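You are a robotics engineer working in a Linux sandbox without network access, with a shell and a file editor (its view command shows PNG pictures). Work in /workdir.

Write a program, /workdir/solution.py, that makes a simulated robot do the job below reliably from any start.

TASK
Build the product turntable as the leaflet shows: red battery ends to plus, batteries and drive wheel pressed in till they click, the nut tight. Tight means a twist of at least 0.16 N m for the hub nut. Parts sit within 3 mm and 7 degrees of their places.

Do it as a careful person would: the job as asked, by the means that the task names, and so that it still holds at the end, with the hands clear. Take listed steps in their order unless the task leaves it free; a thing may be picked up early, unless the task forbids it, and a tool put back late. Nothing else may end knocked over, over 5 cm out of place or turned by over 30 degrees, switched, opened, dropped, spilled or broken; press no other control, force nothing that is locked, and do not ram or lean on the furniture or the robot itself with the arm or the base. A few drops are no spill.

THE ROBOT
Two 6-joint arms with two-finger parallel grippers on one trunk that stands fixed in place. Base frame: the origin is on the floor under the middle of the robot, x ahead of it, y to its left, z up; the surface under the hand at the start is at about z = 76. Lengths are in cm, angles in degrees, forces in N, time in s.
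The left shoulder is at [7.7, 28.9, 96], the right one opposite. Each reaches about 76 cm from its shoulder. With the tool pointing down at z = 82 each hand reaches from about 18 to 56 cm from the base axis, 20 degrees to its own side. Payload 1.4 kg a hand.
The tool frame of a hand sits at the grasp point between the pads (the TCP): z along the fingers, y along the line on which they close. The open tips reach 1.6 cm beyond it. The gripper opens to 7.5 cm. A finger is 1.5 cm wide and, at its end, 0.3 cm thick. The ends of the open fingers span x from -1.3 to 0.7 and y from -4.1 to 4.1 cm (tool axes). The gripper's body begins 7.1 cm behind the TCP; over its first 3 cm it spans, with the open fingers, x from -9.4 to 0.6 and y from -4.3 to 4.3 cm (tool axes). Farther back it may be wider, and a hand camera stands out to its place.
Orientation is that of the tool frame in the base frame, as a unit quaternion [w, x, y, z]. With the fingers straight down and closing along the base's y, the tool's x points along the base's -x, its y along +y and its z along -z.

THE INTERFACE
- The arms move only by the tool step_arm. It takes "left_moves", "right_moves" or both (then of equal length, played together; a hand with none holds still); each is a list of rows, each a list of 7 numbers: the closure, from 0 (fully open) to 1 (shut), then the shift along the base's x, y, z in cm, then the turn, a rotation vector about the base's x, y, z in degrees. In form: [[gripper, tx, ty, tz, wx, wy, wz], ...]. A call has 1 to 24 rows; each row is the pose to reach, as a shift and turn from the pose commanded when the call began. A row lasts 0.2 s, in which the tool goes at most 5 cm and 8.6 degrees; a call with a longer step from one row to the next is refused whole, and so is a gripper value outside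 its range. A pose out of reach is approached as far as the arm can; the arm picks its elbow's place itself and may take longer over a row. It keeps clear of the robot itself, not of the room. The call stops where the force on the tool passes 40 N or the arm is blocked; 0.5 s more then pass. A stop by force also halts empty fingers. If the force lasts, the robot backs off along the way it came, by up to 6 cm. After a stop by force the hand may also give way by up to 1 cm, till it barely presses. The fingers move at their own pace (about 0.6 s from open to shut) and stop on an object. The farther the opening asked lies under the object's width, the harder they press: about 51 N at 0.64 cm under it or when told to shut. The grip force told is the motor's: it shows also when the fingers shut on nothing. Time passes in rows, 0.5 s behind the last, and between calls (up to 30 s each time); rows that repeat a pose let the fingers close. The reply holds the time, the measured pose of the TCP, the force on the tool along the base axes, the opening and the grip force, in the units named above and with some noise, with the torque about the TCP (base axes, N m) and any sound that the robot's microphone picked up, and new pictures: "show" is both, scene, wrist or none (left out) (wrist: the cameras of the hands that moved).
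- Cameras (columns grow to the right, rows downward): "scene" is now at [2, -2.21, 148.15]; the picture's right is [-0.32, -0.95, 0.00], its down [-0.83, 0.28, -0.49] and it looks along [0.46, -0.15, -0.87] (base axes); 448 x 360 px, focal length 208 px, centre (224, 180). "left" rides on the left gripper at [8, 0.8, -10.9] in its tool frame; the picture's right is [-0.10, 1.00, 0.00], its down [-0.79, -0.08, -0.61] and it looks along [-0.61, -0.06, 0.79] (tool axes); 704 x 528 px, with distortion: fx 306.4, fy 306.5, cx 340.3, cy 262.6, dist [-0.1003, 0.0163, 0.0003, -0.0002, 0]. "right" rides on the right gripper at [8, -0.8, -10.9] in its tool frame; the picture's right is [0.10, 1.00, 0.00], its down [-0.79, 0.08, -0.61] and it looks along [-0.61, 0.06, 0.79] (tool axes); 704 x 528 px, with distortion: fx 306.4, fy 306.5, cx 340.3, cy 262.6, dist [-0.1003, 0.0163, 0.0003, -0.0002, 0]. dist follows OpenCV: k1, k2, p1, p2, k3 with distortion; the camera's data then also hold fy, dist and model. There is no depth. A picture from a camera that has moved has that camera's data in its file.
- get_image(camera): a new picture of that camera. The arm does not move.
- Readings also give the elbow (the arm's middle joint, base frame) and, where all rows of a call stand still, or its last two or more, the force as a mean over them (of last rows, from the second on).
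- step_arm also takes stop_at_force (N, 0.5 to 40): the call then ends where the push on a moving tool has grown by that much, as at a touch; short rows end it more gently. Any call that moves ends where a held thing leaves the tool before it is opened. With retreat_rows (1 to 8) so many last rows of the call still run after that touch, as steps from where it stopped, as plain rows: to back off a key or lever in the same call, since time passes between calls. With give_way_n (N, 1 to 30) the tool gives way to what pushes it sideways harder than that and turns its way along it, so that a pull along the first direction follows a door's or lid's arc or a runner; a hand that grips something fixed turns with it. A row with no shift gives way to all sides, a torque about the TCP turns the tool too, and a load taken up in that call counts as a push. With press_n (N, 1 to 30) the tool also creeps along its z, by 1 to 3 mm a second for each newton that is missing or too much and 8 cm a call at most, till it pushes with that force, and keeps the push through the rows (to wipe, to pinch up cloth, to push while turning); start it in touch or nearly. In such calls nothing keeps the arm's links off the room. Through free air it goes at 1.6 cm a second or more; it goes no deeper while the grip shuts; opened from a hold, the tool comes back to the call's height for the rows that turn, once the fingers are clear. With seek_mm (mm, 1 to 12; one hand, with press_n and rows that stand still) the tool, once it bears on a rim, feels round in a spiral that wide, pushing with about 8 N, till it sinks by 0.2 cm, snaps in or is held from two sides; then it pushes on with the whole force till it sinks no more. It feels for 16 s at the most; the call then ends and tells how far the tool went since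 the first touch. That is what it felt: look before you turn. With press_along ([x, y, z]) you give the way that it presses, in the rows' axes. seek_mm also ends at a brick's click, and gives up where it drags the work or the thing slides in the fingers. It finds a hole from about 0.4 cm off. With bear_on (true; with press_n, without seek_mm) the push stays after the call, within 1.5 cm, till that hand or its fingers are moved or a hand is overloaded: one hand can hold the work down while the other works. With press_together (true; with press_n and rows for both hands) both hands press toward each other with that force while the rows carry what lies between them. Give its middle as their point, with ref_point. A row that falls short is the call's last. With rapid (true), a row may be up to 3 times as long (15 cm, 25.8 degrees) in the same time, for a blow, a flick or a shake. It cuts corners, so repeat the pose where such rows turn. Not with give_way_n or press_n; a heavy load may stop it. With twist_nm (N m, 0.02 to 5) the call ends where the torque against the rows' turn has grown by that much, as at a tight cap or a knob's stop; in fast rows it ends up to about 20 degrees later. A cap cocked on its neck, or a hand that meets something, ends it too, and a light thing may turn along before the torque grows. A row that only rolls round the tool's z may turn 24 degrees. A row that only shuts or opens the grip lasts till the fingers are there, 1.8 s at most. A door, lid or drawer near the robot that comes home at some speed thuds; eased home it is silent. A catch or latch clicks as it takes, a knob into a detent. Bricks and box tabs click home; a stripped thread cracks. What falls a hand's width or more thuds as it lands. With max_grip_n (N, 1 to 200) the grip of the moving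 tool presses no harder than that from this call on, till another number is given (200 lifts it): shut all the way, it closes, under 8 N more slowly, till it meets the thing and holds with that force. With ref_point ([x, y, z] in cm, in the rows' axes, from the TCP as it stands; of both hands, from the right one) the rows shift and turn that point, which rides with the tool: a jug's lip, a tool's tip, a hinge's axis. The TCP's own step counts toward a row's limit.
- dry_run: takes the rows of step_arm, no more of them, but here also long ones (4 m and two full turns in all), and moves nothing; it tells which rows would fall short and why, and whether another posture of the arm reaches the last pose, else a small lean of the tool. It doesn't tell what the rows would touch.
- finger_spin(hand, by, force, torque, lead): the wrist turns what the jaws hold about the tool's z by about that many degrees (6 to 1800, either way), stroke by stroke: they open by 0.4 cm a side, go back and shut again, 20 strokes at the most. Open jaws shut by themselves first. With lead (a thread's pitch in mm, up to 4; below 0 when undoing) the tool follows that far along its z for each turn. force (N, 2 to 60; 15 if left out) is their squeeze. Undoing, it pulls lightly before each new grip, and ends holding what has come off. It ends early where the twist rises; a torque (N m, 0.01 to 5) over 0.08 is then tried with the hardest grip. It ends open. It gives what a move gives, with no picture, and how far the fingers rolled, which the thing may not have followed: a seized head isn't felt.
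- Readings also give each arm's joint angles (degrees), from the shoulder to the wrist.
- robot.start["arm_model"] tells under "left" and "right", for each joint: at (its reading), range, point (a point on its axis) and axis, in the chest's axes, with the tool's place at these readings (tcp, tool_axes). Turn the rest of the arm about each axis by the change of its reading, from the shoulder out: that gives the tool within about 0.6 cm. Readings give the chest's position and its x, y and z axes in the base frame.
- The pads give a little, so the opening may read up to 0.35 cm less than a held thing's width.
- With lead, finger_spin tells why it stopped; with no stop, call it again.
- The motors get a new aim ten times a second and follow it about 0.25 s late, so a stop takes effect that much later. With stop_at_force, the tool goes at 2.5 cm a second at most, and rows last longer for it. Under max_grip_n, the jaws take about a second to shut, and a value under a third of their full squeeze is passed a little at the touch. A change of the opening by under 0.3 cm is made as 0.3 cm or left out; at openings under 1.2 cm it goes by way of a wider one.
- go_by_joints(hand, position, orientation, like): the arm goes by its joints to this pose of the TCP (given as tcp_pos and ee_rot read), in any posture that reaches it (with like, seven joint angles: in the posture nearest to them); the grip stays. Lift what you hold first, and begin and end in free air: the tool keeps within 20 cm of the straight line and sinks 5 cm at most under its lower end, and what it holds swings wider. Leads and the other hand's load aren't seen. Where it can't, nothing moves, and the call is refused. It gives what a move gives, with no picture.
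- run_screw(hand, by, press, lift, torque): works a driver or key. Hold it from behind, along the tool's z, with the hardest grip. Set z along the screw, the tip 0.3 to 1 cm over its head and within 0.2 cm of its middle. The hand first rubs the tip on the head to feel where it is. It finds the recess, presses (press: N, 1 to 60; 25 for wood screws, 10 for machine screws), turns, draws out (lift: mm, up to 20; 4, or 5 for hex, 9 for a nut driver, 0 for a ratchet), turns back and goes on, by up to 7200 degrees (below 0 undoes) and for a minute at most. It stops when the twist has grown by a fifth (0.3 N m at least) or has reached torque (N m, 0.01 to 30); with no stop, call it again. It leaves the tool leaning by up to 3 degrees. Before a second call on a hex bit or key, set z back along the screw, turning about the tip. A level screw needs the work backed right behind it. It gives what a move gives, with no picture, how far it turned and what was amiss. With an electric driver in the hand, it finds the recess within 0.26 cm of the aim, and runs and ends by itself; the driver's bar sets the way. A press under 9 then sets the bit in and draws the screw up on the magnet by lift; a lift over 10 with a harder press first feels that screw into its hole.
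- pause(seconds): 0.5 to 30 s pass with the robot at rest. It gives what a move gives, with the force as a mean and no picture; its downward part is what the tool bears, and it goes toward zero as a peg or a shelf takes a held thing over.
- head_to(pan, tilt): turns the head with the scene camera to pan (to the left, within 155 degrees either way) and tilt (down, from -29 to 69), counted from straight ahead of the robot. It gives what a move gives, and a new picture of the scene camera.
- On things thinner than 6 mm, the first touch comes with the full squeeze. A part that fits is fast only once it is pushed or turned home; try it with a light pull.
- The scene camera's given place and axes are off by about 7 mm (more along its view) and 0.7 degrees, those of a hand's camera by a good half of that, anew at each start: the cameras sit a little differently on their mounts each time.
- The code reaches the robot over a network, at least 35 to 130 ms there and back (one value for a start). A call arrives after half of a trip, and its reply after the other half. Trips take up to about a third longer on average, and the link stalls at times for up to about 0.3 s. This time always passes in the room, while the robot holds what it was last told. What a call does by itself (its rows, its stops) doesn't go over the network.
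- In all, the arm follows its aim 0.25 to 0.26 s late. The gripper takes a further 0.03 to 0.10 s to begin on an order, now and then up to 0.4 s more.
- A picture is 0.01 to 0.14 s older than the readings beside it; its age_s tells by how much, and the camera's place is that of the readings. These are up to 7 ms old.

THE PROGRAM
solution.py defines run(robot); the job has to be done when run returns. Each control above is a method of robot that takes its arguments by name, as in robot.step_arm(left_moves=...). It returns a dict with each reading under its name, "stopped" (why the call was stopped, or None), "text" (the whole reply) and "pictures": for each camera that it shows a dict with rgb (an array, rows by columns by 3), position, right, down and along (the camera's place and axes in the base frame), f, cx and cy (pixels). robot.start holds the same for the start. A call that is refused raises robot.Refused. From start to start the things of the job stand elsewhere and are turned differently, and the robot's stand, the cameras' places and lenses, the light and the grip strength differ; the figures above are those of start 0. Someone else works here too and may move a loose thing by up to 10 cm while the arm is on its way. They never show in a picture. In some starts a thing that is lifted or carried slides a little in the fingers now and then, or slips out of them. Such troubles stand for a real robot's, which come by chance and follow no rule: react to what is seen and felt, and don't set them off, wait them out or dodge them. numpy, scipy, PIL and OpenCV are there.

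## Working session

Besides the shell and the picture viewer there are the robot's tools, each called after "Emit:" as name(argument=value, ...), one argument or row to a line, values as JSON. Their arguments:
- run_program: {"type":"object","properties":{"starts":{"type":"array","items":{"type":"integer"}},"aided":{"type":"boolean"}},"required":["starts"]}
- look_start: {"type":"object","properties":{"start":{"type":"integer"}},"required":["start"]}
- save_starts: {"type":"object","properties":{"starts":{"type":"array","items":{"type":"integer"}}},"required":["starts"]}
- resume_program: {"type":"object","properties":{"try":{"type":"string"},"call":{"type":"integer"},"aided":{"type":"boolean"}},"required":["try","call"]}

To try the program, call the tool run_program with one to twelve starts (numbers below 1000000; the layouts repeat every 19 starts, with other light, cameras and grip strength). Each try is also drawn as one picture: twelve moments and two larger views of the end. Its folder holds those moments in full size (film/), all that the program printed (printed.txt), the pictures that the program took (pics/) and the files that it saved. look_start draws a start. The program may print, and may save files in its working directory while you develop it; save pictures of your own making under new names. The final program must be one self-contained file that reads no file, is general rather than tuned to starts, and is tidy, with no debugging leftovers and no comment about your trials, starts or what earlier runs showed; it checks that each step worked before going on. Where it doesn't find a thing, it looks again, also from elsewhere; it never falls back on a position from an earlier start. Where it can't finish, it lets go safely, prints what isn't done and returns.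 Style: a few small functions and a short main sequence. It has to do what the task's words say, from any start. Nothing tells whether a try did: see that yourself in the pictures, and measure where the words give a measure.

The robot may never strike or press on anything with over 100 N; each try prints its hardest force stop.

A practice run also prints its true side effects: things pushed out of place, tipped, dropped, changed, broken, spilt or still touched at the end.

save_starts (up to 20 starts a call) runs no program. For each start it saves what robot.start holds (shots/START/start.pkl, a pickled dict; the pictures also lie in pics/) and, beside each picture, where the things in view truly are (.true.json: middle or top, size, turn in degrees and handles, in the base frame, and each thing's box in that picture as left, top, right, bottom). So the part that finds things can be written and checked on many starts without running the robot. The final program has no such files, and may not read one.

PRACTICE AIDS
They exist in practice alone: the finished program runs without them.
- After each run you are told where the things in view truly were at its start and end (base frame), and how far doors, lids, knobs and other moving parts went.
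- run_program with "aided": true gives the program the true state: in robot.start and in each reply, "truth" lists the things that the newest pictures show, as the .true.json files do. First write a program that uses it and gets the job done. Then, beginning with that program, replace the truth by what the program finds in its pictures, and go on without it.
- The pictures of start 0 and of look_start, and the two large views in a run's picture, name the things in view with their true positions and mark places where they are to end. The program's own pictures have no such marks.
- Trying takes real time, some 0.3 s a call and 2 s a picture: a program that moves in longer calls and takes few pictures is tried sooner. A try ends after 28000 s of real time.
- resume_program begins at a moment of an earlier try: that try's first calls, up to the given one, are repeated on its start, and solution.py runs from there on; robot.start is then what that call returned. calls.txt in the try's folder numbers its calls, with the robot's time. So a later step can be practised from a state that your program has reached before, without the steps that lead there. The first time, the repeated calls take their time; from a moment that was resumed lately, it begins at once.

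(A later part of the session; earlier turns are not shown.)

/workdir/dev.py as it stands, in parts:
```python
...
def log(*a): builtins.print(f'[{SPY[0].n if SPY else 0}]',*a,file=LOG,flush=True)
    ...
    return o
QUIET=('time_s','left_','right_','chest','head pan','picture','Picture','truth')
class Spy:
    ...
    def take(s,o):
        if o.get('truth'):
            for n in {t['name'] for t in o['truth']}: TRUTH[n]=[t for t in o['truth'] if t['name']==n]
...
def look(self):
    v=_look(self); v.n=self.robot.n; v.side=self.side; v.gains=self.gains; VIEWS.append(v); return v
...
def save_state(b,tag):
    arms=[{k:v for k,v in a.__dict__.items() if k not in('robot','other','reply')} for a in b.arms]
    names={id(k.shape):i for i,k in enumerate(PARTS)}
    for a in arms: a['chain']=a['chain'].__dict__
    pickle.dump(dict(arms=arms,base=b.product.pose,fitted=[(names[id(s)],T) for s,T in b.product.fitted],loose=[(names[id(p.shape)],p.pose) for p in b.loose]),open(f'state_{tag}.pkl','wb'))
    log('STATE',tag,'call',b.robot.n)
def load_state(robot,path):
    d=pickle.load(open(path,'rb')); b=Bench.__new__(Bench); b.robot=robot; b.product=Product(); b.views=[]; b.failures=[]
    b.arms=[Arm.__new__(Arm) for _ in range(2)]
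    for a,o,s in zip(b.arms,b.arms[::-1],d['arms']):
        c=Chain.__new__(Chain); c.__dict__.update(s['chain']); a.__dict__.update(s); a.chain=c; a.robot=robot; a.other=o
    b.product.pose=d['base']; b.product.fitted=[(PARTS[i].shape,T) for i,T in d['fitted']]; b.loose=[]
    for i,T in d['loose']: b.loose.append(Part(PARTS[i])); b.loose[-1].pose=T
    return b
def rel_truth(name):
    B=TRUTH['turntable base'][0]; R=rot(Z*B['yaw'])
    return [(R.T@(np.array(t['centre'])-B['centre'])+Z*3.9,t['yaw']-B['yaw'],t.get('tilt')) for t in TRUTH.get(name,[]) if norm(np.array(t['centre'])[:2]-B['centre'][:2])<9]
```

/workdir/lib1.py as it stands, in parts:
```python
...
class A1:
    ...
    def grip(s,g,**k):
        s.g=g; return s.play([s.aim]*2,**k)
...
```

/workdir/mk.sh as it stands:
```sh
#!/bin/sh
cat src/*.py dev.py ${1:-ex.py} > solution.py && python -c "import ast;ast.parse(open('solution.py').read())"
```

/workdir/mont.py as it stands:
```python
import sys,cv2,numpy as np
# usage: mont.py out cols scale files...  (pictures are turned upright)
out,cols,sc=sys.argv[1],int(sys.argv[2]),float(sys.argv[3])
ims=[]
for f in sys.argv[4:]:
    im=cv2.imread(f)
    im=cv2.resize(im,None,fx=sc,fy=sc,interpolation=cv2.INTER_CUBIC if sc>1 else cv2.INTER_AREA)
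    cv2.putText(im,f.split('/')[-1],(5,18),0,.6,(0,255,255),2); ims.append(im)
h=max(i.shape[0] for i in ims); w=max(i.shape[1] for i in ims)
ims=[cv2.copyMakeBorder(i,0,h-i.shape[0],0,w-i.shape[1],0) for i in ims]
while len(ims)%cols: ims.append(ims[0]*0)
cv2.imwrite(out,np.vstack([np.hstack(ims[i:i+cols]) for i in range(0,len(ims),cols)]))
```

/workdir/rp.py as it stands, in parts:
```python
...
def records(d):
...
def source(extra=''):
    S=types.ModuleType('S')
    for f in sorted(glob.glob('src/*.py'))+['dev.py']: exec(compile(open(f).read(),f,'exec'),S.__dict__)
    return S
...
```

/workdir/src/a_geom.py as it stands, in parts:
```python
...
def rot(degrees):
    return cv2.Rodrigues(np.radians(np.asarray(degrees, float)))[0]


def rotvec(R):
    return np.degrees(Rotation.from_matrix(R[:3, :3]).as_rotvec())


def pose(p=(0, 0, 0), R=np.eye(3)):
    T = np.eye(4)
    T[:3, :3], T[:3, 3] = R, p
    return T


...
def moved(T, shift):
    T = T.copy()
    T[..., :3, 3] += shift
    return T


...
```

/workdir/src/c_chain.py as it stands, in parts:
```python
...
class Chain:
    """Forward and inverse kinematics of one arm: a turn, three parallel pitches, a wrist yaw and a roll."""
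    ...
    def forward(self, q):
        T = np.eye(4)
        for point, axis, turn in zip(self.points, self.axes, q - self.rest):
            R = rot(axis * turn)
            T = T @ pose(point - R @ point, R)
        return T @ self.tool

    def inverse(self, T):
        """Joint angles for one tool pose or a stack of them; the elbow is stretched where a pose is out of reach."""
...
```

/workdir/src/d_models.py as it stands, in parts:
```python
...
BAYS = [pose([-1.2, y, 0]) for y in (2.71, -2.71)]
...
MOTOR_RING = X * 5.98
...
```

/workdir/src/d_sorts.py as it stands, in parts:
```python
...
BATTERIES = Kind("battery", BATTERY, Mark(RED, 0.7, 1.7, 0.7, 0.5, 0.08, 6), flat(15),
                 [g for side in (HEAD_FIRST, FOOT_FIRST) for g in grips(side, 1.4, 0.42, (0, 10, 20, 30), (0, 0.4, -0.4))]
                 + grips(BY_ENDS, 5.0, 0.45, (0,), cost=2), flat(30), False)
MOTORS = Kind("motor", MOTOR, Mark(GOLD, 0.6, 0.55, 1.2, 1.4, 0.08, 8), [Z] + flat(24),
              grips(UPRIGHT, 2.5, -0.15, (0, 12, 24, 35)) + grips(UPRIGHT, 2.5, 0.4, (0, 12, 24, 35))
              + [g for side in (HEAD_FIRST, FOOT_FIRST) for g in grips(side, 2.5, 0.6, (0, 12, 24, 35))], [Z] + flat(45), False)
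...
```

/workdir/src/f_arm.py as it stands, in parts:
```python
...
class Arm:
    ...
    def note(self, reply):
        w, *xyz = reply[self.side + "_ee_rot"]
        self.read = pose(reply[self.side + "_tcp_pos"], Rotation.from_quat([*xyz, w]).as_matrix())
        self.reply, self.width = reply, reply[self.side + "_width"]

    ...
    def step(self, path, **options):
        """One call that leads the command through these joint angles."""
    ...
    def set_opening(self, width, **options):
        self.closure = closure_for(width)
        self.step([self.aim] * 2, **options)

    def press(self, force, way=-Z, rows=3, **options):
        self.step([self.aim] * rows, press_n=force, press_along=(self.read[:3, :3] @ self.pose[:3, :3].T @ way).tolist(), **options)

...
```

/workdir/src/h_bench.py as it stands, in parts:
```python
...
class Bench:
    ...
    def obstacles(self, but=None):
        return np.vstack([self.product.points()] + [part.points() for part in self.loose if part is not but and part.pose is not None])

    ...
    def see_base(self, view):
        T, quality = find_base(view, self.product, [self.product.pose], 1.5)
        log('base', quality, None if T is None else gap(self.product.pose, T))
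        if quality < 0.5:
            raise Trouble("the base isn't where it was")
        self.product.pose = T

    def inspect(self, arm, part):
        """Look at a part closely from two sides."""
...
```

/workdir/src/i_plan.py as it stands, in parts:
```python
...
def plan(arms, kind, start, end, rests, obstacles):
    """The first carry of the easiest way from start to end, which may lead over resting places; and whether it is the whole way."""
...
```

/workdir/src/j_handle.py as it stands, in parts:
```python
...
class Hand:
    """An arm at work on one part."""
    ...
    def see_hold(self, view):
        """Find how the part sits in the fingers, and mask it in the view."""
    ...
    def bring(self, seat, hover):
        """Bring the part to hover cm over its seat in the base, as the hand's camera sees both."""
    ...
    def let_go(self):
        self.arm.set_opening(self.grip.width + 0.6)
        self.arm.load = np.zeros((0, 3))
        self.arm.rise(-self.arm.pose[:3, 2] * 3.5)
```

```bash
cd /workdir && cat runs/013_start0/log.txt | cut -c1-420; ls runs/013_start0/pics/*.png | tail -14 | xargs python mont.py v/a.png 4 0.55
```

```text
[1] >> step_arm None left joints allow a turn about the tool's z of: [90.0, -160.0]
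[3] >> step_arm None right joints allow a turn about the tool's z of: [120.0, -120.0]
[5] >> step_arm None right joints allow a turn about the tool's z of: [190.0, -50.0]
[7] >> step_arm None right joints allow a turn about the tool's z of: [50.0, -190.0]
[9] >> step_arm None right joints allow a turn about the tool's z of: [120.0, -130.0]
[11] >> step_arm None right joints allow a turn about the tool's z of: [120.0, -120.0]
[13] >> step_arm None right joints allow a turn about the tool's z of: [120.0, -120.0]
[15] >> step_arm None right joints allow a turn about the tool's z of: [160.0, -80.0]
[16] >> step_arm None left joints allow a turn about the tool's z of: [120.0, -120.0]
[18] >> step_arm None left joints allow a turn about the tool's z of: [50.0, -60.0]
[20] >> step_arm None left joints allow a turn about the tool's z of: [60.0, -170.0]
[22] >> step_arm None left joints allow a turn about the tool's z of: [130.0, -110.0]
[24] >> step_arm None left joints allow a turn about the tool's z of: [120.0, -110.0]
[26] >> step_arm None left joints allow a turn about the tool's z of: [120.0, -120.0]
[27] STATE 0 call 27
[27] plan battery to 1 arm right grip 2 1.048933887035312 3.829419189816753 total 10.878353076852065
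[28] >> step_arm None left joints allow a turn about the tool's z of: [90.0, -160.0]
[29] >> step_arm None right joints allow a turn about the tool's z of: [70.0, -160.0]
[30] inspect battery 0.9872365567776674 [(array([ 56.72, -24.05,  77.7 ]), array([-0.85,  0.53,  0.03]), 0.95)]
[31] >> step_arm None right joints allow a turn about the tool's z of: [20.0, -60.0]
[32] inspect battery 0.4425346928894585 [(array([ 56.68, -23.54,  77.57]), array([-0.86,  0.51,  0.03]), 0.96)]
[32] fused [ 56.6  -23.86  77.95] [-0.85  0.52  0.01] 0.8619259072301007
[32] plan battery to 1 arm right grip 2 1.1654977065467564 3.829419189816753 total 10.99491689636351
[33] >> step_arm None right joints allow a turn about the tool's z of: [80.0, -160.0]
[34] see_part 0.9400701028183772 [ 0.11 -0.07  0.  ] 0.9257913934948081
[35] >> step_arm None right joints allow a turn about the tool's z of: [80.0, -160.0]
[36] >> step_arm None right joints allow a turn about the tool's z of: [80.0, -160.0]
[37] see_part 0.9594059908701279 [-0.04 -0.13 -0.12] 0.3516672555613538
[38] >> step_arm None right joints allow a turn about the tool's z of: [80.0, -160.0]
[39] see_part 0.7581674848401971 [ 0.12 -0.06 -0.11] 0.2457866498193277
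[39] at part [-0.05 -0.13 -0.19 -0.06 -0.11 -0.59]
[40] >> step_arm None right joints allow a turn about the tool's z of: [80.0, -160.0]
[40] width 1.28 1.4 51.1
[41] >> step_arm None right joints allow a turn about the tool's z of: [80.0, -160.0]
[42] hold 0.8454623282817174 [-0.06 -0.02 -0.07  0.5   0.17  0.  ] [-0.03 -0.02  1.87]
[43] >> step_arm None right joints allow a turn about the tool's z of: [190.0, -40.0]
[44] hold 0.7746310259695842 [-0.    0.01  0.02 -0.05 -0.3   0.  ] [-0.02 -0.02  1.86]
[44] base 0.8330905856234696 [-0.56  1.32  0.24  0.14  0.79 -0.74]
[44] miss [ 0.87 -0.81  2.7 ] [-0.    0.34  0.59]
[45] >> step_arm None right joints allow a turn about the tool's z of: [190.0, -50.0]
[46] >> step_arm None right joints allow a turn about the tool's z of: [190.0, -50.0]
[47] hold 0.7714065984194585 [-0.01  0.01 -0.04 -0.19  0.05 -0.02] [-0.05 -0.01  1.89]
[47] base 0.7617472999162426 [-0.   -0.    0.   -0.    0.02 -0.08]
[47] miss [-0.03  0.02  0.  ] [-0.   -0.14 -0.16]
[48] >> step_arm None right joints allow a turn about the tool's z of: [190.0, -50.0]
[48] pressed 4 [-1.21  2.71  2.65] [0.5, -1.9, 2.0] 1.28
[49] hold 0.6626604967724197 [-0.01 -0.   -0.03 -0.1  -0.58 -0.02] [-0.06 -0.01  1.91]
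[49] base 0.7325381946839309 [-0.03 -0.01  0.01 -0.06 -0.04  0.28]
[49] seen [-1.19  2.72  2.64  1.   -0.01 -0.01] [(array([-1.2,  2.7,  2.5]), -1.0, 7)]
[50] >> step_arm None right joints allow a turn about the tool's z of: [190.0, -50.0]
[50] pressed 25 [-1.22  2.74  2.37] [-0.4, -3.2, 8.8] 1.28
[51] hold 0.6714094370772328 [ 0.   -0.    0.01  0.01 -0.07 -0.02] [-0.06 -0.01  1.91]
[51] base 0.7241437669858254 [-0.03  0.02 -0.03 -0.04  0.08 -0.02]
[51] seen [-1.19  2.71  2.41  1.   -0.01 -0.01] [(array([-1.2,  2.7,  2.3]), -1.0, 7)]
[52] >> step_arm None right joints allow a turn about the tool's z of: [190.0, -50.0] / heard: snap
[52] pressed 25 [-1.18  2.71  1.94] [0.4, -3.3, 14.1] 1.28
[53] hold 0.6158062547633903 [ 0.03 -0.    0.05 -0.02  0.4  -0.  ] [-0.03 -0.02  1.85]
[53] base 0.73239200040947 [ 0.01 -0.   -0.03  0.01 -0.02 -0.01]
[53] seen [-1.14  2.72  2.    1.   -0.02 -0.  ] [(array([-1.2,  2.7,  1.9]), -1.0, 7)]
[54] >> step_arm stopped in row 1 (right hand): the force on the tool passed its limit at 40 N (the readings are from after the stop); the commanded pose is now the measured one right joints allow a turn about the tool's z of: [190.0, -50.0] / stops so far: 1, the hardest at 40 N / stopped in row 1 (right hand): the force on the tool passed its limit at 40 N (the readings are from after the stop); the commanded pose 
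```

View /workdir/v/a.png

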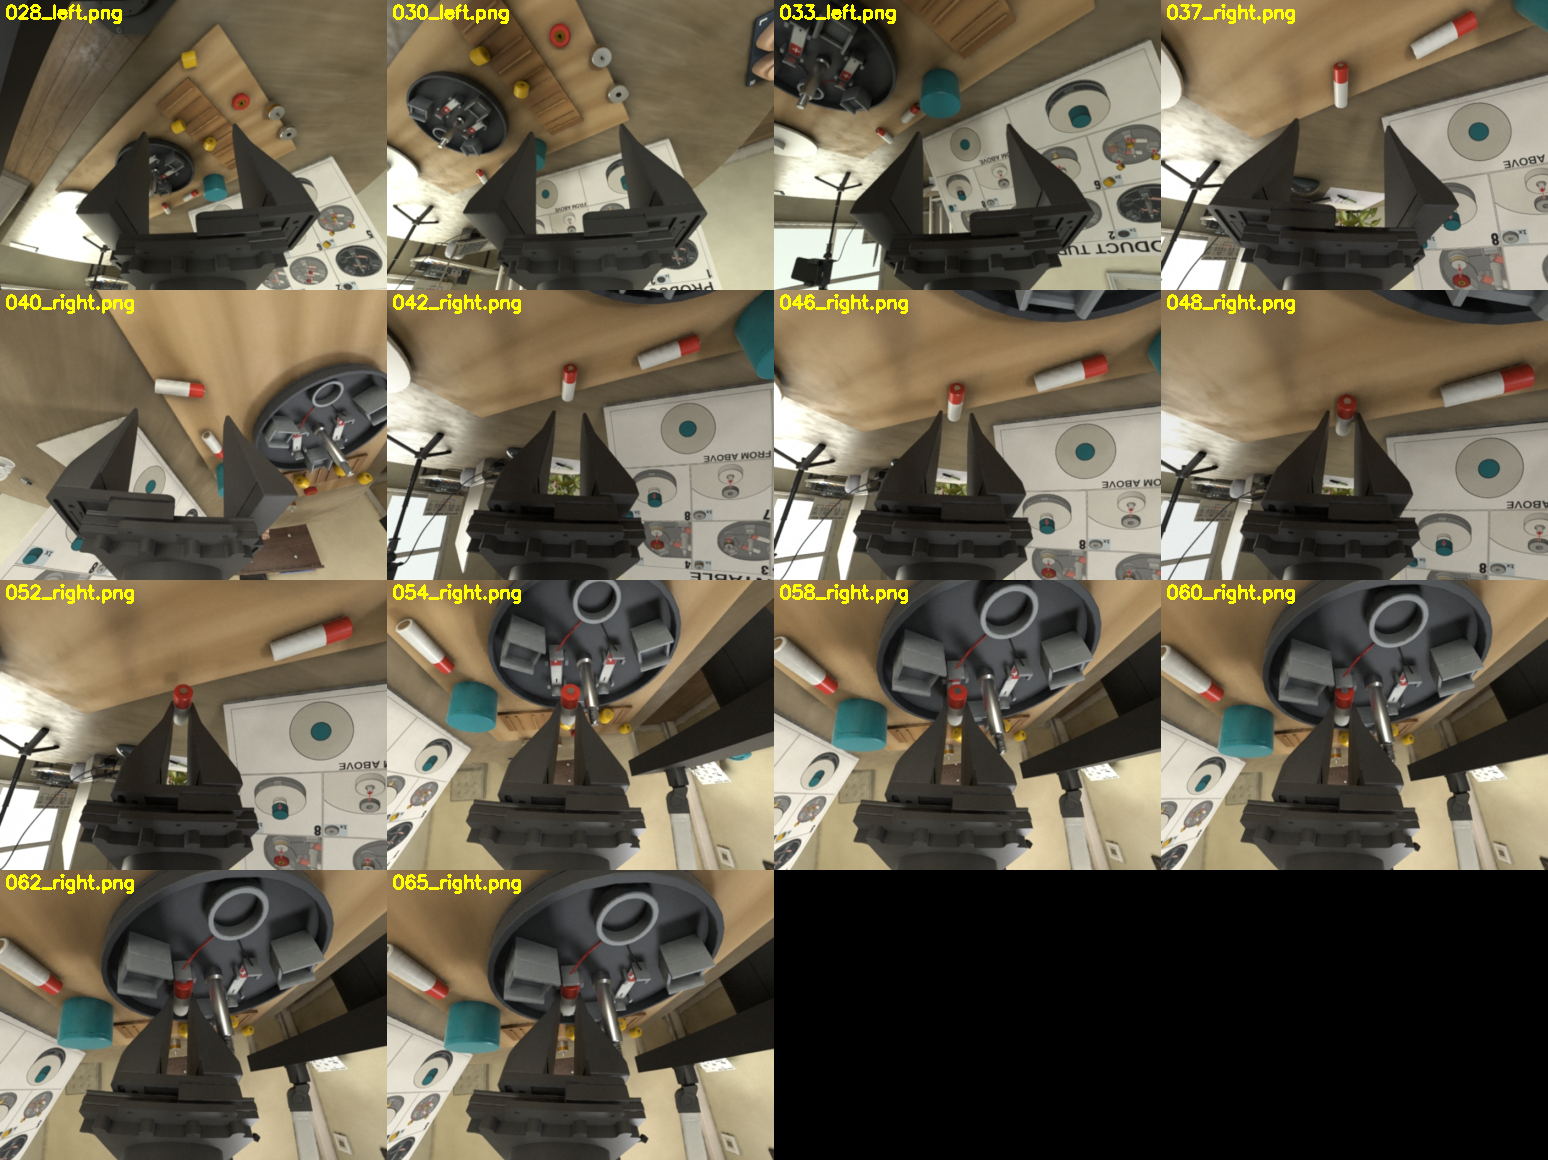

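```bash
cd /workdir && python - <<'EOF'
from rp import *
r=records('runs/013_start0')
for i in (48,50,52,54):
    k,a,o=r[i]; print(i,{k:v for k,v in a.items() if k!='right_moves'},a['right_moves'][0]); print({k:v for k,v in o.items() if k not in('truth','text') and not k.startswith(('left','chest'))})
print(r[54][2]['text'])
EOF
```

```text
48 {'press_n': 4, 'press_along': [-0.03459999988685843, 0.015148078815116147, -0.9992864332692806]} [1.0, 0.0, 0.0, 0.0, -6.033032021188811e-16, -1.5481065948187715e-15, -1.1576242297525145e-17]
{'stopped': None, 'time_s': 122.1, 'right_tcp_pos': [44.48, -11.19, 80.67], 'right_ee_rot': [0.114, -0.657, 0.7, 0.257], 'right_ft_force': [0.5, -1.9, 2.0], 'right_mean force': [-0.51, -0.67, 2.31], 'right_moment': [0.02, 0.03, 0.01], 'right_width': 1.28, 'right_grip_force': 50.6, 'right_joint angles': [18.6, 46.4, 0.0, 80.5, 53.5, 57.3, -67.9], 'right_elbow': [25.98, -23.31, 114.21], "right joints allow a turn about the tool's z of": [190.0, -50.0], 'head pan, tilt': [0.1, 55.0], 'pictures': {}}
50 {'press_n': 25, 'press_along': [-0.03566746777676364, 0.014451695584026515, -0.9992592157379088]} [1.0, 0.0, 0.0, 0.0, -1.607142432669069e-15, 5.248478428361698e-16, 1.007292219703322e-16]
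{'stopped': None, 'time_s': 123.7, 'right_tcp_pos': [44.49, -11.16, 80.4], 'right_ee_rot': [0.116, -0.655, 0.701, 0.257], 'right_ft_force': [-0.4, -3.2, 8.8], 'right_mean force': [0.28, -1.92, 7.02], 'right_moment': [0.03, 0.01, 0.07], 'right_width': 1.28, 'right_grip_force': 50.9, 'right_joint angles': [18.6, 46.5, 0.0, 81.1, 52.5, 57.3, -67.6], 'right_elbow': [26.01, -23.18, 114.22], "right joints allow a turn about the tool's z of": [190.0, -50.0], 'head pan, tilt': [0.1, 55.0], 'pictures': {}}
52 {'press_n': 25, 'press_along': [-0.03639065802542886, 0.015707542635924766, -0.9992141878060068]} [1.0, 0.0, 0.0, 0.0, 1.186898348714824e-16, -4.847092825626082e-16, -4.71750481977616e-16]
{'stopped': None, 'time_s': 125.3, 'right_tcp_pos': [44.48, -11.16, 79.94], 'right_ee_rot': [0.116, -0.654, 0.702, 0.257], 'right_ft_force': [0.4, -3.3, 14.1], 'right_mean force': [0.09, -2.8, 13.02], 'right_moment': [-0.12, -0.04, 0.13], 'right_width': 1.28, 'right_grip_force': 51.1, 'right_joint angles': [18.6, 46.9, 0.0, 81.5, 51.7, 57.3, -67.4], 'right_elbow': [26.2, -23.19, 114.01], "right joints allow a turn about the tool's z of": [190.0, -50.0], 'head pan, tilt': [0.1, 55.0], 'heard': 'snap', 'pictures': {}}
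54 {} [0.7333333333333334, 0.0, 0.0, 0.0, 3.0423087150133614e-17, 1.7714203488002353e-15, 2.281731536260021e-17]
{'stopped': 'stopped in row 1 (right hand): the force on the tool passed its limit at 40 N (the readings are from after the stop); the commanded pose is now the measured one', 'time_s': 126.6, 'right_tcp_pos': [44.38, -11.27, 79.56], 'right_ee_rot': [0.112, -0.652, 0.703, 0.26], 'right_ft_force': [-5.0, -2.9, 2.3], 'right_mean force': [0.17, -3.83, 15.85], 'right_moment': [0.01, 0.0, -0.04], 'right_width': 2.28, 'right_grip_force': 0.1, 'right_joint angles': [18.4, 47.5, 0.0, 81.4, 51.8, 57.1, -67.5], 'right_elbow': [26.39, -23.19, 113.79], "right joints allow a turn about the tool's z of": [190.0, -50.0], 'head pan, tilt': [0.1, 55.0], 'stops so far': '1, the hardest at 40 N', 'stopped in row 1 (right hand)': 'the force on the tool passed its limit at 40 N (the readings are from after the stop); the commanded pose is now the measured one', 'pictures': {}}
time_s: 126.6
left_tcp_pos: [27.2, 45.61, 97.33]
left_ee_rot: [0.027, -0.008, 0.999, 0.02]
left_ft_force: [0.8, 0.4, -1.0]
left_mean force: [1.7, 0.97, 0.16]
left_moment: [0.03, -0.02, 0.0]
left_width: 7.5
left_grip_force: 0.1
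left_joint angles: [-31.3, 2.7, 0.0, 103.0, 70.6, 90.3, -30.3]
left_elbow: [8.81, 31.7, 122.41]
right_tcp_pos: [44.38, -11.27, 79.56]
right_ee_rot: [0.112, -0.652, 0.703, 0.26]
right_ft_force: [-5.0, -2.9, 2.3]
right_mean force: [0.17, -3.83, 15.85]
right_moment: [0.01, 0.0, -0.04]
right_width: 2.28
right_grip_force: 0.1
right_joint angles: [18.4, 47.5, 0.0, 81.4, 51.8, 57.1, -67.5]
right_elbow: [26.39, -23.19, 113.79]
right joints allow a turn about the tool's z of: [190.0, -50.0]
chest position: [0.01, 0.0, 95.99]
chest axes: [[1.0, 0.0, 0.0], [0.0, 1.0, 0.0], [0.0, 0.0, 1.0]]
head pan, tilt: [0.1, 55.0]
stops so far: 1, the hardest at 40 N
stopped in row 1 (right hand): the force on the tool passed its limit at 40 N (the readings are from after the stop); the commanded pose is now the measured one
```

```bash
cd /workdir && sed -i "s/QUIET=('time_s',/QUIET=('time_s','left joints','right joints','stops so far',/" dev.py && cat > ex.py <<'EOF'
def feel(arm,b,h,what):
    log(what,(inv(b.product.pose)@arm.pose@h.hold)[:3,3],arm.reply[arm.side+'_ft_force'],arm.reply.get(arm.side+'_mean force'),arm.width,arm.reply['time_s'])
def run(robot):
    b=load_state(Spy(robot),'/workdir/runs/013_start0/state_0.pkl')
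    b.arms[1].errors[6]-=1.2
    seats=[(BATTERIES,T@pose(Z*1.95,rot(Y*90)),1.4,25) for T in BAYS]+[(MOTORS,pose(MOTOR_RING+Z*1.6),1.8,10)]
    for i,(kind,seat,hover,force) in enumerate(seats):
        part=[p for p in b.loose if p.kind is kind][0]
        carry,whole=plan(b.arms,kind,part.pose,b.product.pose@seat,lambda:[],b.obstacles(part))
        b.inspect(carry.arm,part)
        carry,whole=plan([carry.arm],kind,part.pose,b.product.pose@seat,lambda:[],b.obstacles(part))
        s=inv(b.product.pose)@carry.end
        h=Hand(b,part,carry); h.take(); h.bring(s,hover); arm=h.arm
        arm.press(3,-b.product.pose[:3,2],rows=10); feel(arm,b,h,'touch')
        arm.press(force,-b.product.pose[:3,2],rows=20); feel(arm,b,h,'pressed')
        arm.note(b.robot.pause(seconds=1)); feel(arm,b,h,'pause')
        arm.press(1,-b.product.pose[:3,2],rows=12); feel(arm,b,h,'eased')
        arm.note(b.robot.pause(seconds=1)); feel(arm,b,h,'pause')
        v=arm.look(); h.see_hold(v); b.see_base(v); log('seen',(inv(b.product.pose)@part.pose)[:3,[3,2]].T.ravel(),rel_truth(kind.name))
        arm.set_opening(h.grip.width+.5); feel(arm,b,h,'opened')
        h.let_go(); feel(arm,b,h,'risen'); log((arm.chain.forward(arm.aim-arm.sag)-arm.read)[:3,3]); arm.look(); log('after',rel_truth(kind.name))
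        arm.aim,arm.sag=arm.q,np.zeros(6)
        b.loose.remove(part); b.product.fitted.append((kind.shape,s)); save_state(b,i+1)
EOF
./mk.sh
```

```text
(no output)
```

Emit:
resume_program(
  try="013_start0",
  call=27,
  aided=true,
)

```text
start 0: the program crashed; ended at 130 s after 42 calls; force stops 0; side effects: turn base is still touched; picture: runs/014_start0/film.png
truly, at the start (base frame, cm): turntable base middle [41.5, -11.7, 80.7], turned -91.0 degrees; roller middle [29.9, 8.8, 77.8], turned -118.0 degrees; roller middle [36.4, 0.4, 78.4], turned -101.0 degrees; roller middle [43.0, 1.8, 78.5], turned 127.0 degrees; motor middle [44.8, 13.9, 78.4], turned -25.0 degrees; platter middle [37.9, -41.4, 78.2], turned 21.0 degrees; plinth middle [54.5, -5.6, 78.9], turned 80.0 degrees; battery middle [55.4, -23.7, 77.5], turned 148.0 degrees; battery middle [55.0, -13.6, 77.5], turned 97.0 degrees; drive wheel middle [40.2, 10.5, 77.3], turned 69.0 degrees; hub nut middle [51.3, 13.8, 77.5], turned -80.0 degrees; ribbed parts board middle [42.6, 3.3, 77.2], turned -91.0 degrees; birch work board middle [43.4, -14.0, 76.4], turned -91.0 degrees; table tripod middle [60.1, -67.8, 94.2], turned -90.0 degrees; mobile phone middle [55.3, -75.5, 108.4], turned -112.0 degrees; demonstration ear block middle [56.5, 38.4, 78.1], turned -90.0 degrees
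truly, at the end (base frame, cm): turntable base middle [47.7, -12.7, 86.2], turned -154.0 degrees; roller middle [29.9, 8.8, 77.8], turned -118.0 degrees; roller middle [36.4, 0.4, 78.4], turned -101.0 degrees; roller middle [43.0, 1.8, 78.5], turned 127.0 degrees; motor middle [44.8, 13.9, 78.4], turned -25.0 degrees; platter middle [37.9, -41.4, 78.2], turned 21.0 degrees; plinth middle [54.5, -5.6, 78.9], turned 80.0 degrees; battery middle [49.3, -15.3, 84.2], turned -155.0 degrees; battery middle [55.0, -13.6, 77.5], turned 97.0 degrees; drive wheel middle [40.2, 10.5, 77.3], turned 69.0 degrees; hub nut middle [51.3, 13.8, 77.5], turned -80.0 degrees; birch work board middle [43.4, -14.0, 76.4], turned -91.0 degrees; ribbed parts board middle [42.6, 3.3, 77.2], turned -91.0 degrees; turntable leaflet middle [75.0, -2.2, 89.3], turned -96.0 degrees; demonstration ear block middle [56.5, 38.4, 78.1], turned -90.0 degrees
truly, parts that move: camera swivel arm turns from -90 (shut) to 90 (open) degrees: -0 at the start, -0 to -0 on the way, -0 at the end; right mouse button slides from 0 (shut) to 1 (open) mm: -0 at the start, -0 to -0 on the way, -0 at the end
Traceback (most recent call last):
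  File "solution.py", line 1167, in run
    b.inspect(carry.arm,part)
    ~~~~~~~~~^^^^^^^^^^^^^^^^
  File "solution.py", line 971, in inspect
    arm.travel(T, OPEN)
    ~~~~~~~~~~^^^^^^^^^
  File "solution.py", line 751, in travel
    self.follow([self.within_limits(T) + self.sag for T in stops])
    ~~~~~~~~~~~^^^^^^^^^^^^^^^^^^^^^^^^^^^^^^^^^^^^^^^^^^^^^^^^^^^
  File "solution.py", line 736, in follow
    self.step(path[first:first + 24])
    ~~~~~~~~~^^^^^^^^^^^^^^^^^^^^^^^^
  File "solution.py", line 720, in step
    raise Trouble(f"the {self.side} arm was stopped: {self.reply['stopped'] or 'out of reach'}")
<run_path>.Trouble: the right arm was stopped: out of reach
```

```bash
cd /workdir && cat runs/014_start0/log.txt | cut -c1-300 | tail -32; ls runs/014_start0/pics/*.png | tail -6 | xargs python mont.py v/a.png 3 0.7
```

```text
[5] plan battery to 1 arm right grip 2 1.1579340530514097 3.829419189816753 total 10.987353242868164
[7] see_part 0.961758209496768 [-0.06 -0.01 -0.08] 0.7937397949985222
[10] see_part 0.9494413301177744 [ 0.03 -0.14  0.02] 0.29454231973447415
[12] see_part 0.7894042161270152 [ 0.12 -0.08 -0.11] 0.31082731029810357
[12] at part [-0.06 -0.25 -0.01 -0.18  0.19 -0.19]
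[13] width 1.28 1.4 50.6
[15] hold 0.8373020168094899 [-0.06 -0.01 -0.01  0.12 -0.58 -0.  ] [ 0.01 -0.01  1.66]
[17] hold 0.7598847092761638 [-0.    0.    0.03 -0.07  0.15  0.  ] [ 0.04 -0.01  1.65]
[17] base 0.8085125819137127 [-0.59  0.12  0.28  0.22  0.91 -0.74]
[17] miss [0.92 0.3  2.53] [-0.01  0.22  0.83]
[23] hold 0.727956598320502 [-0.01  0.01 -0.04 -0.13 -0.22  0.  ] [ 0.01 -0.01  1.68]
[23] base 0.7548357877253143 [ 0.02 -0.01 -0.01 -0.22 -0.08  0.01]
[23] miss [-0.11  0.08 -0.05] [-0.   -0.02 -0.25]
[31] hold 0.744313976976089 [-0.01 -0.   -0.02 -0.03 -0.08  0.  ] [-0.   -0.01  1.69]
[31] base 0.7448085700992407 [ 0.03  0.01  0.    0.09 -0.09 -0.02]
[31] miss [ 0.   -0.03 -0.1 ] [-0.   -0.22 -0.3 ]
[32] touch [-1.25  2.69  2.52] [0.1, -0.8, 3.7] [0.29, -1.22, 3.6] 1.28 110.5
[33] >> step_arm None heard: snap
[33] pressed [-1.31  2.7   1.74] [-4.6, -6.6, 24.3] [-2.31, -4.68, 19.44] 1.28 115.2
[34] pause [-1.32  2.7   1.74] [-4.8, -6.3, 23.4] [-4.16, -5.88, 24.39] 1.28 116.7
[35] eased [-1.28  2.74  1.91] [-2.3, -2.9, 5.8] [-3.08, -3.32, 10.82] 1.28 119.8
[36] pause [-1.28  2.74  1.91] [-3.0, -2.2, 6.5] [-2.54, -2.99, 6.05] 1.28 121.3
[37] hold 0.5852701773748358 [ 0.04 -0.01  0.04  0.09  0.93 -0.  ] [ 0.01 -0.01  1.64]
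[37] base 0.721155399058968 [-0.05  0.04 -0.03  0.   -0.08  0.25]
[37] seen [-1.17  2.72  1.98  1.   -0.02 -0.  ] [(array([-1.2,  2.7,  1.9]), -2.0, 10)]
[38] opened [-1.2   2.73  1.68] [-1.2, -1.5, 4.0] [-2.22, -2.01, 3.79] 1.87 122.8
[40] risen [0.16 2.62 2.57] [-1.1, 1.7, -2.5] None 1.87 125.2
[40] [ 0.93 -0.63  2.56]
[41] after [(array([-1.25,  2.68,  1.9 ]), -1.0, 10)]
[41] STATE 1 call 41
[41] plan battery to 1 arm right grip 12 0.6849485311905438 3.579336521586704 total 10.264285052777247
[42] >> step_arm None right hand out of reach, approached as far as the arm can: row 12 (row 12: joint 4 at its end (1 is at the shoulder); short by 0.4 cm and 3.0 degrees)
```

View /workdir/v/a.png

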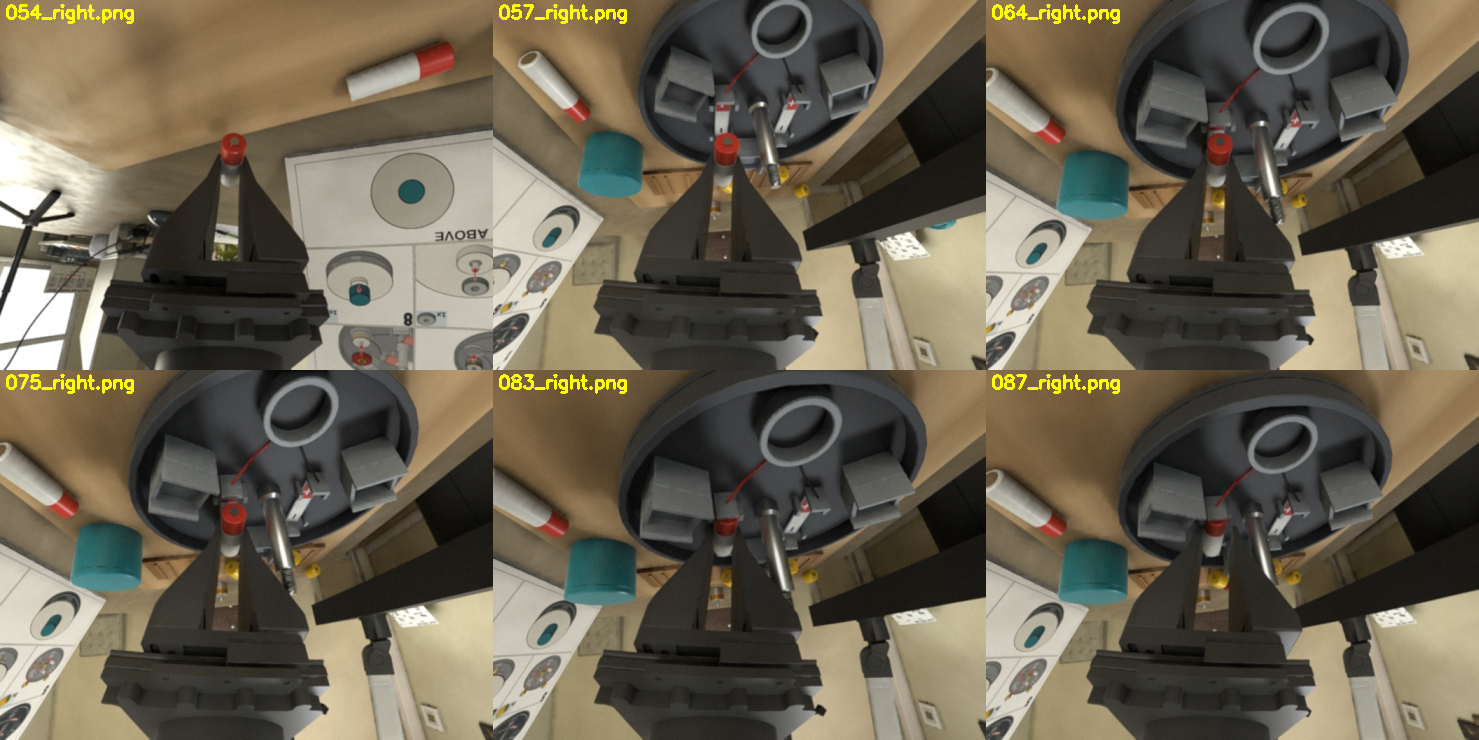

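```bash
cd /workdir && cat > t8.py <<'EOF'
from rp import *
S=source()
def jac(ch,q):
    T=ch.forward(q); J=[]
    for e in np.eye(6):
        U=ch.forward(q+e*.01); J.append(np.r_[(U-T)[:3,3]/100,np.radians(S.rotvec(U@np.linalg.inv(T)))]/np.radians(.01))
    return np.array(J).T
for side in('left','right'):
  rows=[]
  for d in ['runs/013_start0','runs/011_start4','runs/011_start3']:
    r=records(d); ch=S.Chain(r[0][2],side)
    def read(o):
        w,*x=o[side+'_ee_rot']; return S.pose(o[side+'_tcp_pos'],S.Rotation.from_quat([*x,w]).as_matrix())
    C=read(r[0][2]); part=[]
    for k,a,o in r[1:]:
        if k!='step_arm' or side+'_moves' not in a: continue
        if 'press_n' in a: break
        row=np.array(a[side+'_moves'][-1]); C=S.pose(C[:3,3]+row[1:4],S.rot(row[4:])@C[:3,:3])
        q=ch.inverse(read(o)); tau=jac(ch,q).T@np.r_[o[side+'_ft_force'],o[side+'_moment']]
        part.append(np.r_[np.radians(ch.inverse(C)-q),tau])
    part=np.array(part); print(d,side,np.degrees(part[:,:6].mean(0)),np.degrees(part[:,:6].std(0)),part[:,6:].std(0)); rows.append(part-part.mean(0))
  A=np.vstack(rows)
  print(side,[ (round(np.polyfit(A[:,j],A[:,6+j],1)[0],1),round(np.corrcoef(A[:,j],A[:,6+j])[0,1],2)) for j in range(6)])
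EOF
python t8.py
```

```text
runs/013_start0 left [ 0.08 -0.13  0.08 -0.18  0.01 -0.09] [0.13 0.85 0.68 0.73 0.44 0.35] [0.27 0.84 1.87 1.52 0.1  0.12]
runs/011_start4 left [ 0.02  0.49 -0.53  0.19  0.09  0.27] [0.24 0.74 0.61 0.5  0.5  0.46] [0.24 0.94 1.86 1.46 0.07 0.19]
runs/011_start3 left [ 0.    0.19 -0.24  0.07 -0.18  0.08] [0.18 0.85 0.63 0.83 0.47 0.21] [0.25 1.15 2.01 1.83 0.1  0.09]
left [(np.float64(-3.9), np.float64(-0.05)), (np.float64(36.8), np.float64(0.53)), (np.float64(-98.1), np.float64(-0.57)), (np.float64(57.8), np.float64(0.44)), (np.float64(-2.5), np.float64(-0.23)), (np.float64(-9.1), np.float64(-0.4))]
runs/013_start0 right [-0.04  0.37  0.09 -0.38 -0.12 -0.06] [0.33 0.83 0.56 0.63 0.61 0.37] [0.2  0.78 1.37 0.99 0.08 0.11]
runs/011_start4 right [-0.17  0.08  0.25 -0.09 -0.3  -0.12] [0.23 0.69 0.57 0.4  0.54 0.42] [0.15 0.76 1.51 1.28 0.07 0.06]
runs/011_start3 right [-0.08 -0.03  0.01  0.05 -0.21 -0.06] [0.16 0.75 0.47 0.51 0.34 0.24] [0.14 0.25 0.95 0.71 0.1  0.08]
right [(np.float64(-6.8), np.float64(-0.19)), (np.float64(-1.4), np.float64(-0.03)), (np.float64(-100.9), np.float64(-0.73)), (np.float64(-4.8), np.float64(-0.05)), (np.float64(-3.4), np.float64(-0.39)), (np.float64(0.2), np.float64(0.01))]
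```

```bash
cd /workdir && cat >> t8.py <<'EOF'
r=records('runs/013_start0')
for k,a,o in r[3:50]:
    if k=='step_arm' and 'right_moves' in a: print(o['right_ft_force'],o['right_moment'],o.get('right_mean force'))
print(jac(ch,q))
EOF
python t8.py | tail -28
```

```text
runs/011_start4 right [-0.17  0.08  0.25 -0.09 -0.3  -0.12] [0.23 0.69 0.57 0.4  0.54 0.42] [0.15 0.76 1.51 1.28 0.07 0.06]
runs/011_start3 right [-0.08 -0.03  0.01  0.05 -0.21 -0.06] [0.16 0.75 0.47 0.51 0.34 0.24] [0.14 0.25 0.95 0.71 0.1  0.08]
right [(np.float64(-6.8), np.float64(-0.19)), (np.float64(-1.4), np.float64(-0.03)), (np.float64(-100.9), np.float64(-0.73)), (np.float64(-4.8), np.float64(-0.05)), (np.float64(-3.4), np.float64(-0.39)), (np.float64(0.2), np.float64(0.01))]
[2.2, 1.1, 0.1] [0.0, 0.11, 0.05] None
[3.7, 1.6, -0.1] [0.0, -0.03, -0.06] None
[-2.9, -2.1, -1.1] [0.02, -0.04, 0.04] None
[3.6, 0.3, 1.0] [-0.05, 0.12, -0.07] None
[-7.4, 0.7, -2.7] [-0.05, -0.06, -0.03] None
[-7.5, -1.7, -1.5] [0.07, 0.03, 0.08] None
[3.2, -2.3, 0.8] [-0.04, -0.02, -0.04] None
[3.7, 1.2, 1.4] [0.03, 0.12, 0.03] None
[-7.7, -1.2, -0.6] [-0.01, -0.04, -0.02] None
[2.6, 0.6, 1.6] [-0.02, 0.07, 0.01] None
[-6.4, -0.9, -0.4] [-0.02, -0.01, -0.07] None
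[-3.3, -0.9, 1.0] [-0.02, 0.02, -0.07] None
[-5.0, -0.6, 0.1] [-0.05, 0.04, -0.03] None
[-2.0, -1.0, 0.2] [-0.04, 0.01, 0.0] [-1.9, -0.15, 0.77]
[-1.6, 0.0, -2.4] [0.0, -0.1, -0.02] None
[0.4, -0.3, 1.8] [-0.08, 0.08, -0.03] None
[0.6, -0.9, 1.8] [0.03, 0.05, 0.0] None
[-1.3, -1.1, 1.6] [0.02, 0.03, 0.01] None
[0.5, -1.9, 2.0] [0.02, 0.03, 0.01] [-0.51, -0.67, 2.31]
[[ 0.15  0.01 -0.21 -0.2  -0.09  0.  ]
 [ 0.19 -0.01  0.13  0.12 -0.14  0.04]
 [ 0.   -0.22 -0.2   0.05  0.02  0.  ]
 [ 0.    0.52  0.52  0.52 -0.85 -0.05]
 [ 0.    0.85  0.85  0.85  0.52  0.02]
 [ 1.    0.    0.    0.    0.05 -1.  ]]
```

```bash
cd /workdir && cat > ex.py <<'EOF'
def feel(arm,b,h,what):
    log(what,(inv(b.product.pose)@arm.pose@h.hold)[:3,3],arm.reply[arm.side+'_ft_force'],arm.reply[arm.side+'_moment'],arm.width,arm.reply['time_s'],'dq',arm.aim-arm.q,'dx',(arm.chain.forward(arm.aim)-arm.read)[:3,3])
def run(robot):
    b=load_state(Spy(robot),'/workdir/runs/013_start0/state_0.pkl')
    b.arms[1].errors[6]-=1.2
    seats=[(BATTERIES,T@pose(Z*1.95,rot(Y*90)),1.4,25) for T in BAYS]+[(MOTORS,pose(MOTOR_RING+Z*1.6),1.8,10)]
    for i,(kind,seat,hover,force) in enumerate(seats):
        part=[p for p in b.loose if p.kind is kind][0]
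        carry,whole=plan(b.arms,kind,part.pose,b.product.pose@seat,lambda:[],b.obstacles(part))
        b.inspect(carry.arm,part)
        carry,whole=plan([carry.arm],kind,part.pose,b.product.pose@seat,lambda:[],b.obstacles(part))
        s=inv(b.product.pose)@carry.end
        h=Hand(b,part,carry); h.take(); h.bring(s,hover); arm=h.arm
        C=arm.chain.forward(arm.aim); down=-(arm.read[:3,:3]@arm.pose[:3,:3].T@b.product.pose[:3,2])
        at=lambda d:arm.chain.inverse(moved(C,down*d))
        if i==0:
            for d in (.5,1,1.5,2,3,4,5,6,7,6,5,4,3,2,1.5,1):
                arm.step([at(d)]*2); feel(arm,b,h,d)
        else:
            arm.step([at(d) for d in np.arange(1,25)*.4],stop_at_force=force-5); feel(arm,b,h,'stop')
            arm.note(b.robot.pause(seconds=1)); feel(arm,b,h,'pause')
        v=arm.look(); h.see_hold(v); b.see_base(v); log('seen',(inv(b.product.pose)@part.pose)[:3,[3,2]].T.ravel(),rel_truth(kind.name))
        arm.set_opening(h.grip.width+.5); feel(arm,b,h,'opened')
        h.let_go(); feel(arm,b,h,'risen'); arm.look(); log('after',rel_truth(kind.name))
        b.loose.remove(part); b.product.fitted.append((kind.shape,s)); save_state(b,i+1)
EOF
./mk.sh
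```

```text
(no output)
```

Emit:
resume_program(
  try="013_start0",
  call=27,
  aided=true,
)

```text
start 0: the program crashed; ended at 150 s after 63 calls; force stops 0; side effects: none; picture: runs/015_start0/film.png
truly, at the start (base frame, cm): turntable base middle [41.5, -11.7, 80.7], turned -91.0 degrees; roller middle [29.9, 8.8, 77.8], turned -118.0 degrees; roller middle [36.4, 0.4, 78.4], turned -101.0 degrees; roller middle [43.0, 1.8, 78.5], turned 127.0 degrees; motor middle [44.8, 13.9, 78.4], turned -25.0 degrees; platter middle [37.9, -41.4, 78.2], turned 21.0 degrees; plinth middle [54.5, -5.6, 78.9], turned 80.0 degrees; battery middle [55.4, -23.7, 77.5], turned 148.0 degrees; battery middle [55.0, -13.6, 77.5], turned 97.0 degrees; drive wheel middle [40.2, 10.5, 77.3], turned 69.0 degrees; hub nut middle [51.3, 13.8, 77.5], turned -80.0 degrees; ribbed parts board middle [42.6, 3.3, 77.2], turned -91.0 degrees; birch work board middle [43.4, -14.0, 76.4], turned -91.0 degrees; table tripod middle [60.1, -67.8, 94.2], turned -90.0 degrees; mobile phone middle [55.3, -75.5, 108.4], turned -112.0 degrees; demonstration ear block middle [56.5, 38.4, 78.1], turned -90.0 degrees
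truly, at the end (base frame, cm): turntable base middle [41.2, -11.7, 80.7], turned -91.0 degrees; roller middle [29.9, 8.8, 77.8], turned -118.0 degrees; roller middle [43.0, 1.8, 78.5], turned 127.0 degrees; motor middle [44.8, 13.9, 78.4], turned -25.0 degrees; platter middle [37.9, -41.4, 78.2], turned 21.0 degrees; plinth middle [54.5, -5.6, 78.9], turned 80.0 degrees; battery middle [43.9, -10.5, 78.7], turned -92.0 degrees; battery middle [62.9, -12.8, 76.7], turned 88.0 degrees; drive wheel middle [40.2, 10.5, 77.3], turned 69.0 degrees; hub nut middle [51.3, 13.8, 77.5], turned -80.0 degrees; birch work board middle [43.4, -14.0, 76.4], turned -91.0 degrees; ribbed parts board middle [42.6, 3.3, 77.2], turned -91.0 degrees; turntable leaflet middle [75.0, -2.2, 89.3], turned -96.0 degrees; demonstration ear block middle [56.5, 38.4, 78.1], turned -90.0 degrees; right mouse button middle [74.8, -50.4, 78.5], slid to -0.0 (shut 0.0, open 0.1); computer mouse middle [77.4, -50.1, 77.7], turned -141.0 degrees
truly, parts that move: right mouse button slides from 0 (shut) to 1 (open) mm: -0 at the start, -0 to -0 on the way, -0 at the end
Traceback (most recent call last):
  File "solution.py", line 1170, in run
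    h=Hand(b,part,carry); h.take(); h.bring(s,hover); arm=h.arm
                          ~~~~~~^^
  File "solution.py", line 1054, in take
    goal = self.see_part()
  File "solution.py", line 1044, in see_part
    raise Trouble(f"the {self.part.kind.name} isn't where it was")
<run_path>.Trouble: the battery isn't where it was
```

```bash
cd /workdir && cat runs/015_start0/log.txt | cut -c1-300 | tail -32; ls runs/015_start0/pics/*.png | tail -6 | xargs python mont.py v/a.png 3 0.7
```

```text
[30] miss [-0.03  0.07  0.1 ] [-0.    0.05 -0.1 ]
[31] 0.5 [-1.21  2.71  2.95] [0.0, 0.5, 2.1] [0.01, 0.01, 0.03] 1.28 106.5 dq [ 0.46  0.77  0.36 -0.61  0.57  0.68] dx [-0.31  0.1  -0.73]
[32] 1 [-1.21  2.71  2.61] [0.9, -0.9, 2.4] [0.03, 0.01, 0.03] 1.28 107.5 dq [ 0.38  1.06  0.28 -0.64  0.35  0.47] dx [-0.32  0.1  -0.89]
[33] 1.5 [-1.23  2.71  2.56] [-0.6, -2.0, 4.2] [0.06, 0.02, 0.02] 1.28 108.5 dq [ 0.38  1.47  0.64 -1.42  0.35  0.46] dx [-0.33  0.09 -1.34]
[34] 2 [-1.21  2.71  2.47] [0.4, -1.0, 5.8] [0.01, 0.04, 0.04] 1.28 109.5 dq [ 0.43  2.    0.7  -1.92  0.39  0.49] dx [-0.34  0.12 -1.75]
[35] >> step_arm None heard: snap
[35] 3 [-1.23  2.74  1.96] [-1.1, -2.5, 8.0] [-0.08, -0.01, 0.06] 1.28 110.5 dq [ 0.45  2.75  0.57 -2.21  0.38  0.24] dx [-0.39  0.11 -2.24]
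[36] 4 [-1.26  2.74  1.93] [-1.6, -2.4, 12.0] [-0.02, -0.02, 0.11] 1.28 111.5 dq [ 0.5   3.73  1.18 -3.82  0.48  0.13] dx [-0.42  0.11 -3.21]
[37] 5 [-1.25  2.71  1.91] [-2.8, -3.9, 16.4] [-0.08, -0.11, 0.17] 1.28 112.5 dq [ 0.51  4.82  1.65 -5.45  0.43 -0.01] dx [-0.43  0.12 -4.19]
[38] 6 [-1.25  2.7   1.87] [-2.9, -3.9, 20.8] [-0.22, -0.08, 0.18] 1.28 113.5 dq [ 0.54  5.97  1.95 -6.93  0.43  0.03] dx [-0.45  0.13 -5.15]
[39] 7 [-1.27  2.73  1.8 ] [-4.3, -5.6, 23.4] [-0.25, -0.17, 0.23] 1.28 114.5 dq [ 0.64  7.11  2.16 -8.2   0.6  -0.15] dx [-0.52  0.14 -6.08]
[40] 6 [-1.26  2.73  1.83] [-4.1, -3.9, 20.7] [-0.21, -0.16, 0.14] 1.28 115.5 dq [ 0.66  5.86  1.99 -6.84  0.7  -0.11] dx [-0.48  0.13 -5.11]
[41] 5 [-1.26  2.71  1.9 ] [-3.4, -3.7, 16.2] [-0.19, -0.16, 0.17] 1.28 116.6 dq [ 0.63  4.88  1.41 -5.15  0.75 -0.17] dx [-0.43  0.12 -4.17]
[42] 4 [-1.25  2.72  1.93] [-3.6, -3.0, 12.9] [-0.16, -0.17, 0.12] 1.28 117.5 dq [ 0.62  3.78  1.   -3.62  0.75 -0.19] dx [-0.4   0.12 -3.2 ]
[43] 3 [-1.27  2.74  1.98] [-2.2, -4.2, 8.8] [-0.11, -0.16, 0.12] 1.28 118.5 dq [ 0.57  2.71  0.57 -2.1   0.75 -0.25] dx [-0.39  0.08 -2.25]
[44] 2 [-1.27  2.74  2.01] [-1.1, -2.7, 5.6] [-0.03, -0.07, 0.05] 1.28 119.6 dq [ 0.53  1.73 -0.05 -0.47  0.75 -0.29] dx [-0.35  0.07 -1.28]
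[45] 1.5 [-1.25  2.74  2.03] [-0.4, -1.0, 3.9] [0.02, -0.05, 0.03] 1.28 120.5 dq [ 0.54  1.27 -0.42  0.34  0.75 -0.28] dx [-0.33  0.08 -0.8 ]
[46] 1 [-1.24  2.7   2.02] [-4.0, -1.8, 0.5] [0.07, -0.05, -0.01] 1.28 121.6 dq [ 0.49  0.68 -0.57  0.89  0.66 -0.27] dx [-0.29  0.08 -0.3 ]
[47] hold 0.5804365423666219 [ 0.02 -0.    0.03  0.07  0.1  -0.02] [-0.36 -0.01  1.79]
[47] base 0.7248238859863435 [-0.03 -0.01  0.03 -0.11 -0.05  0.14]
[47] seen [-1.17  2.72  2.02  1.   -0.02 -0.  ] [(array([-1.25,  2.68,  1.9 ]), -1.0, 13)]
[48] opened [-1.29  2.73  2.17] [-3.8, -0.4, 0.7] [0.05, 0.0, -0.04] 1.87 123.1 dq [ 0.26  0.57  0.07  0.18  0.45 -0.04] dx [-0.31 -0.04 -0.46]
[50] risen [0.37 3.14 4.73] [-3.0, 0.3, -1.8] [0.03, -0.08, -0.04] 1.87 125.5 dq [-0.16 -1.18 -0.11  0.03  0.38  0.21] dx [ 0.36 -0.12  0.84]
[51] after [(array([-1.25,  2.68,  1.9 ]), -1.0, 13)]
[51] STATE 1 call 51
[51] plan battery to 1 arm right grip 12 0.6849485311905438 3.5435832188310545 total 10.228531750021599
[53] inspect battery 1.022998896871032 [(array([ 55.77, -13.81,  77.77]), array([-0.11,  0.99, -0.01]), 0.89)]
[55] inspect battery 0.9931000159752673 [(array([ 55.52, -13.  ,  77.89]), array([-0.03,  0.99, -0.15]), 0.69)]
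[55] fused [ 55.5  -13.58  78.07] [-0.14  0.99  0.04] 0.7340063220133098
[55] plan battery to 1 arm right grip 12 0.9000719582690663 3.5435832188310545 total 10.443655177100121
[57] see_part 0.8368155686821537 [-0.61 -0.3  -0.15] 1.6359520934001834
[63] see_part 0.0 [-0. -0.  0.] 0.00011458393018168008
```

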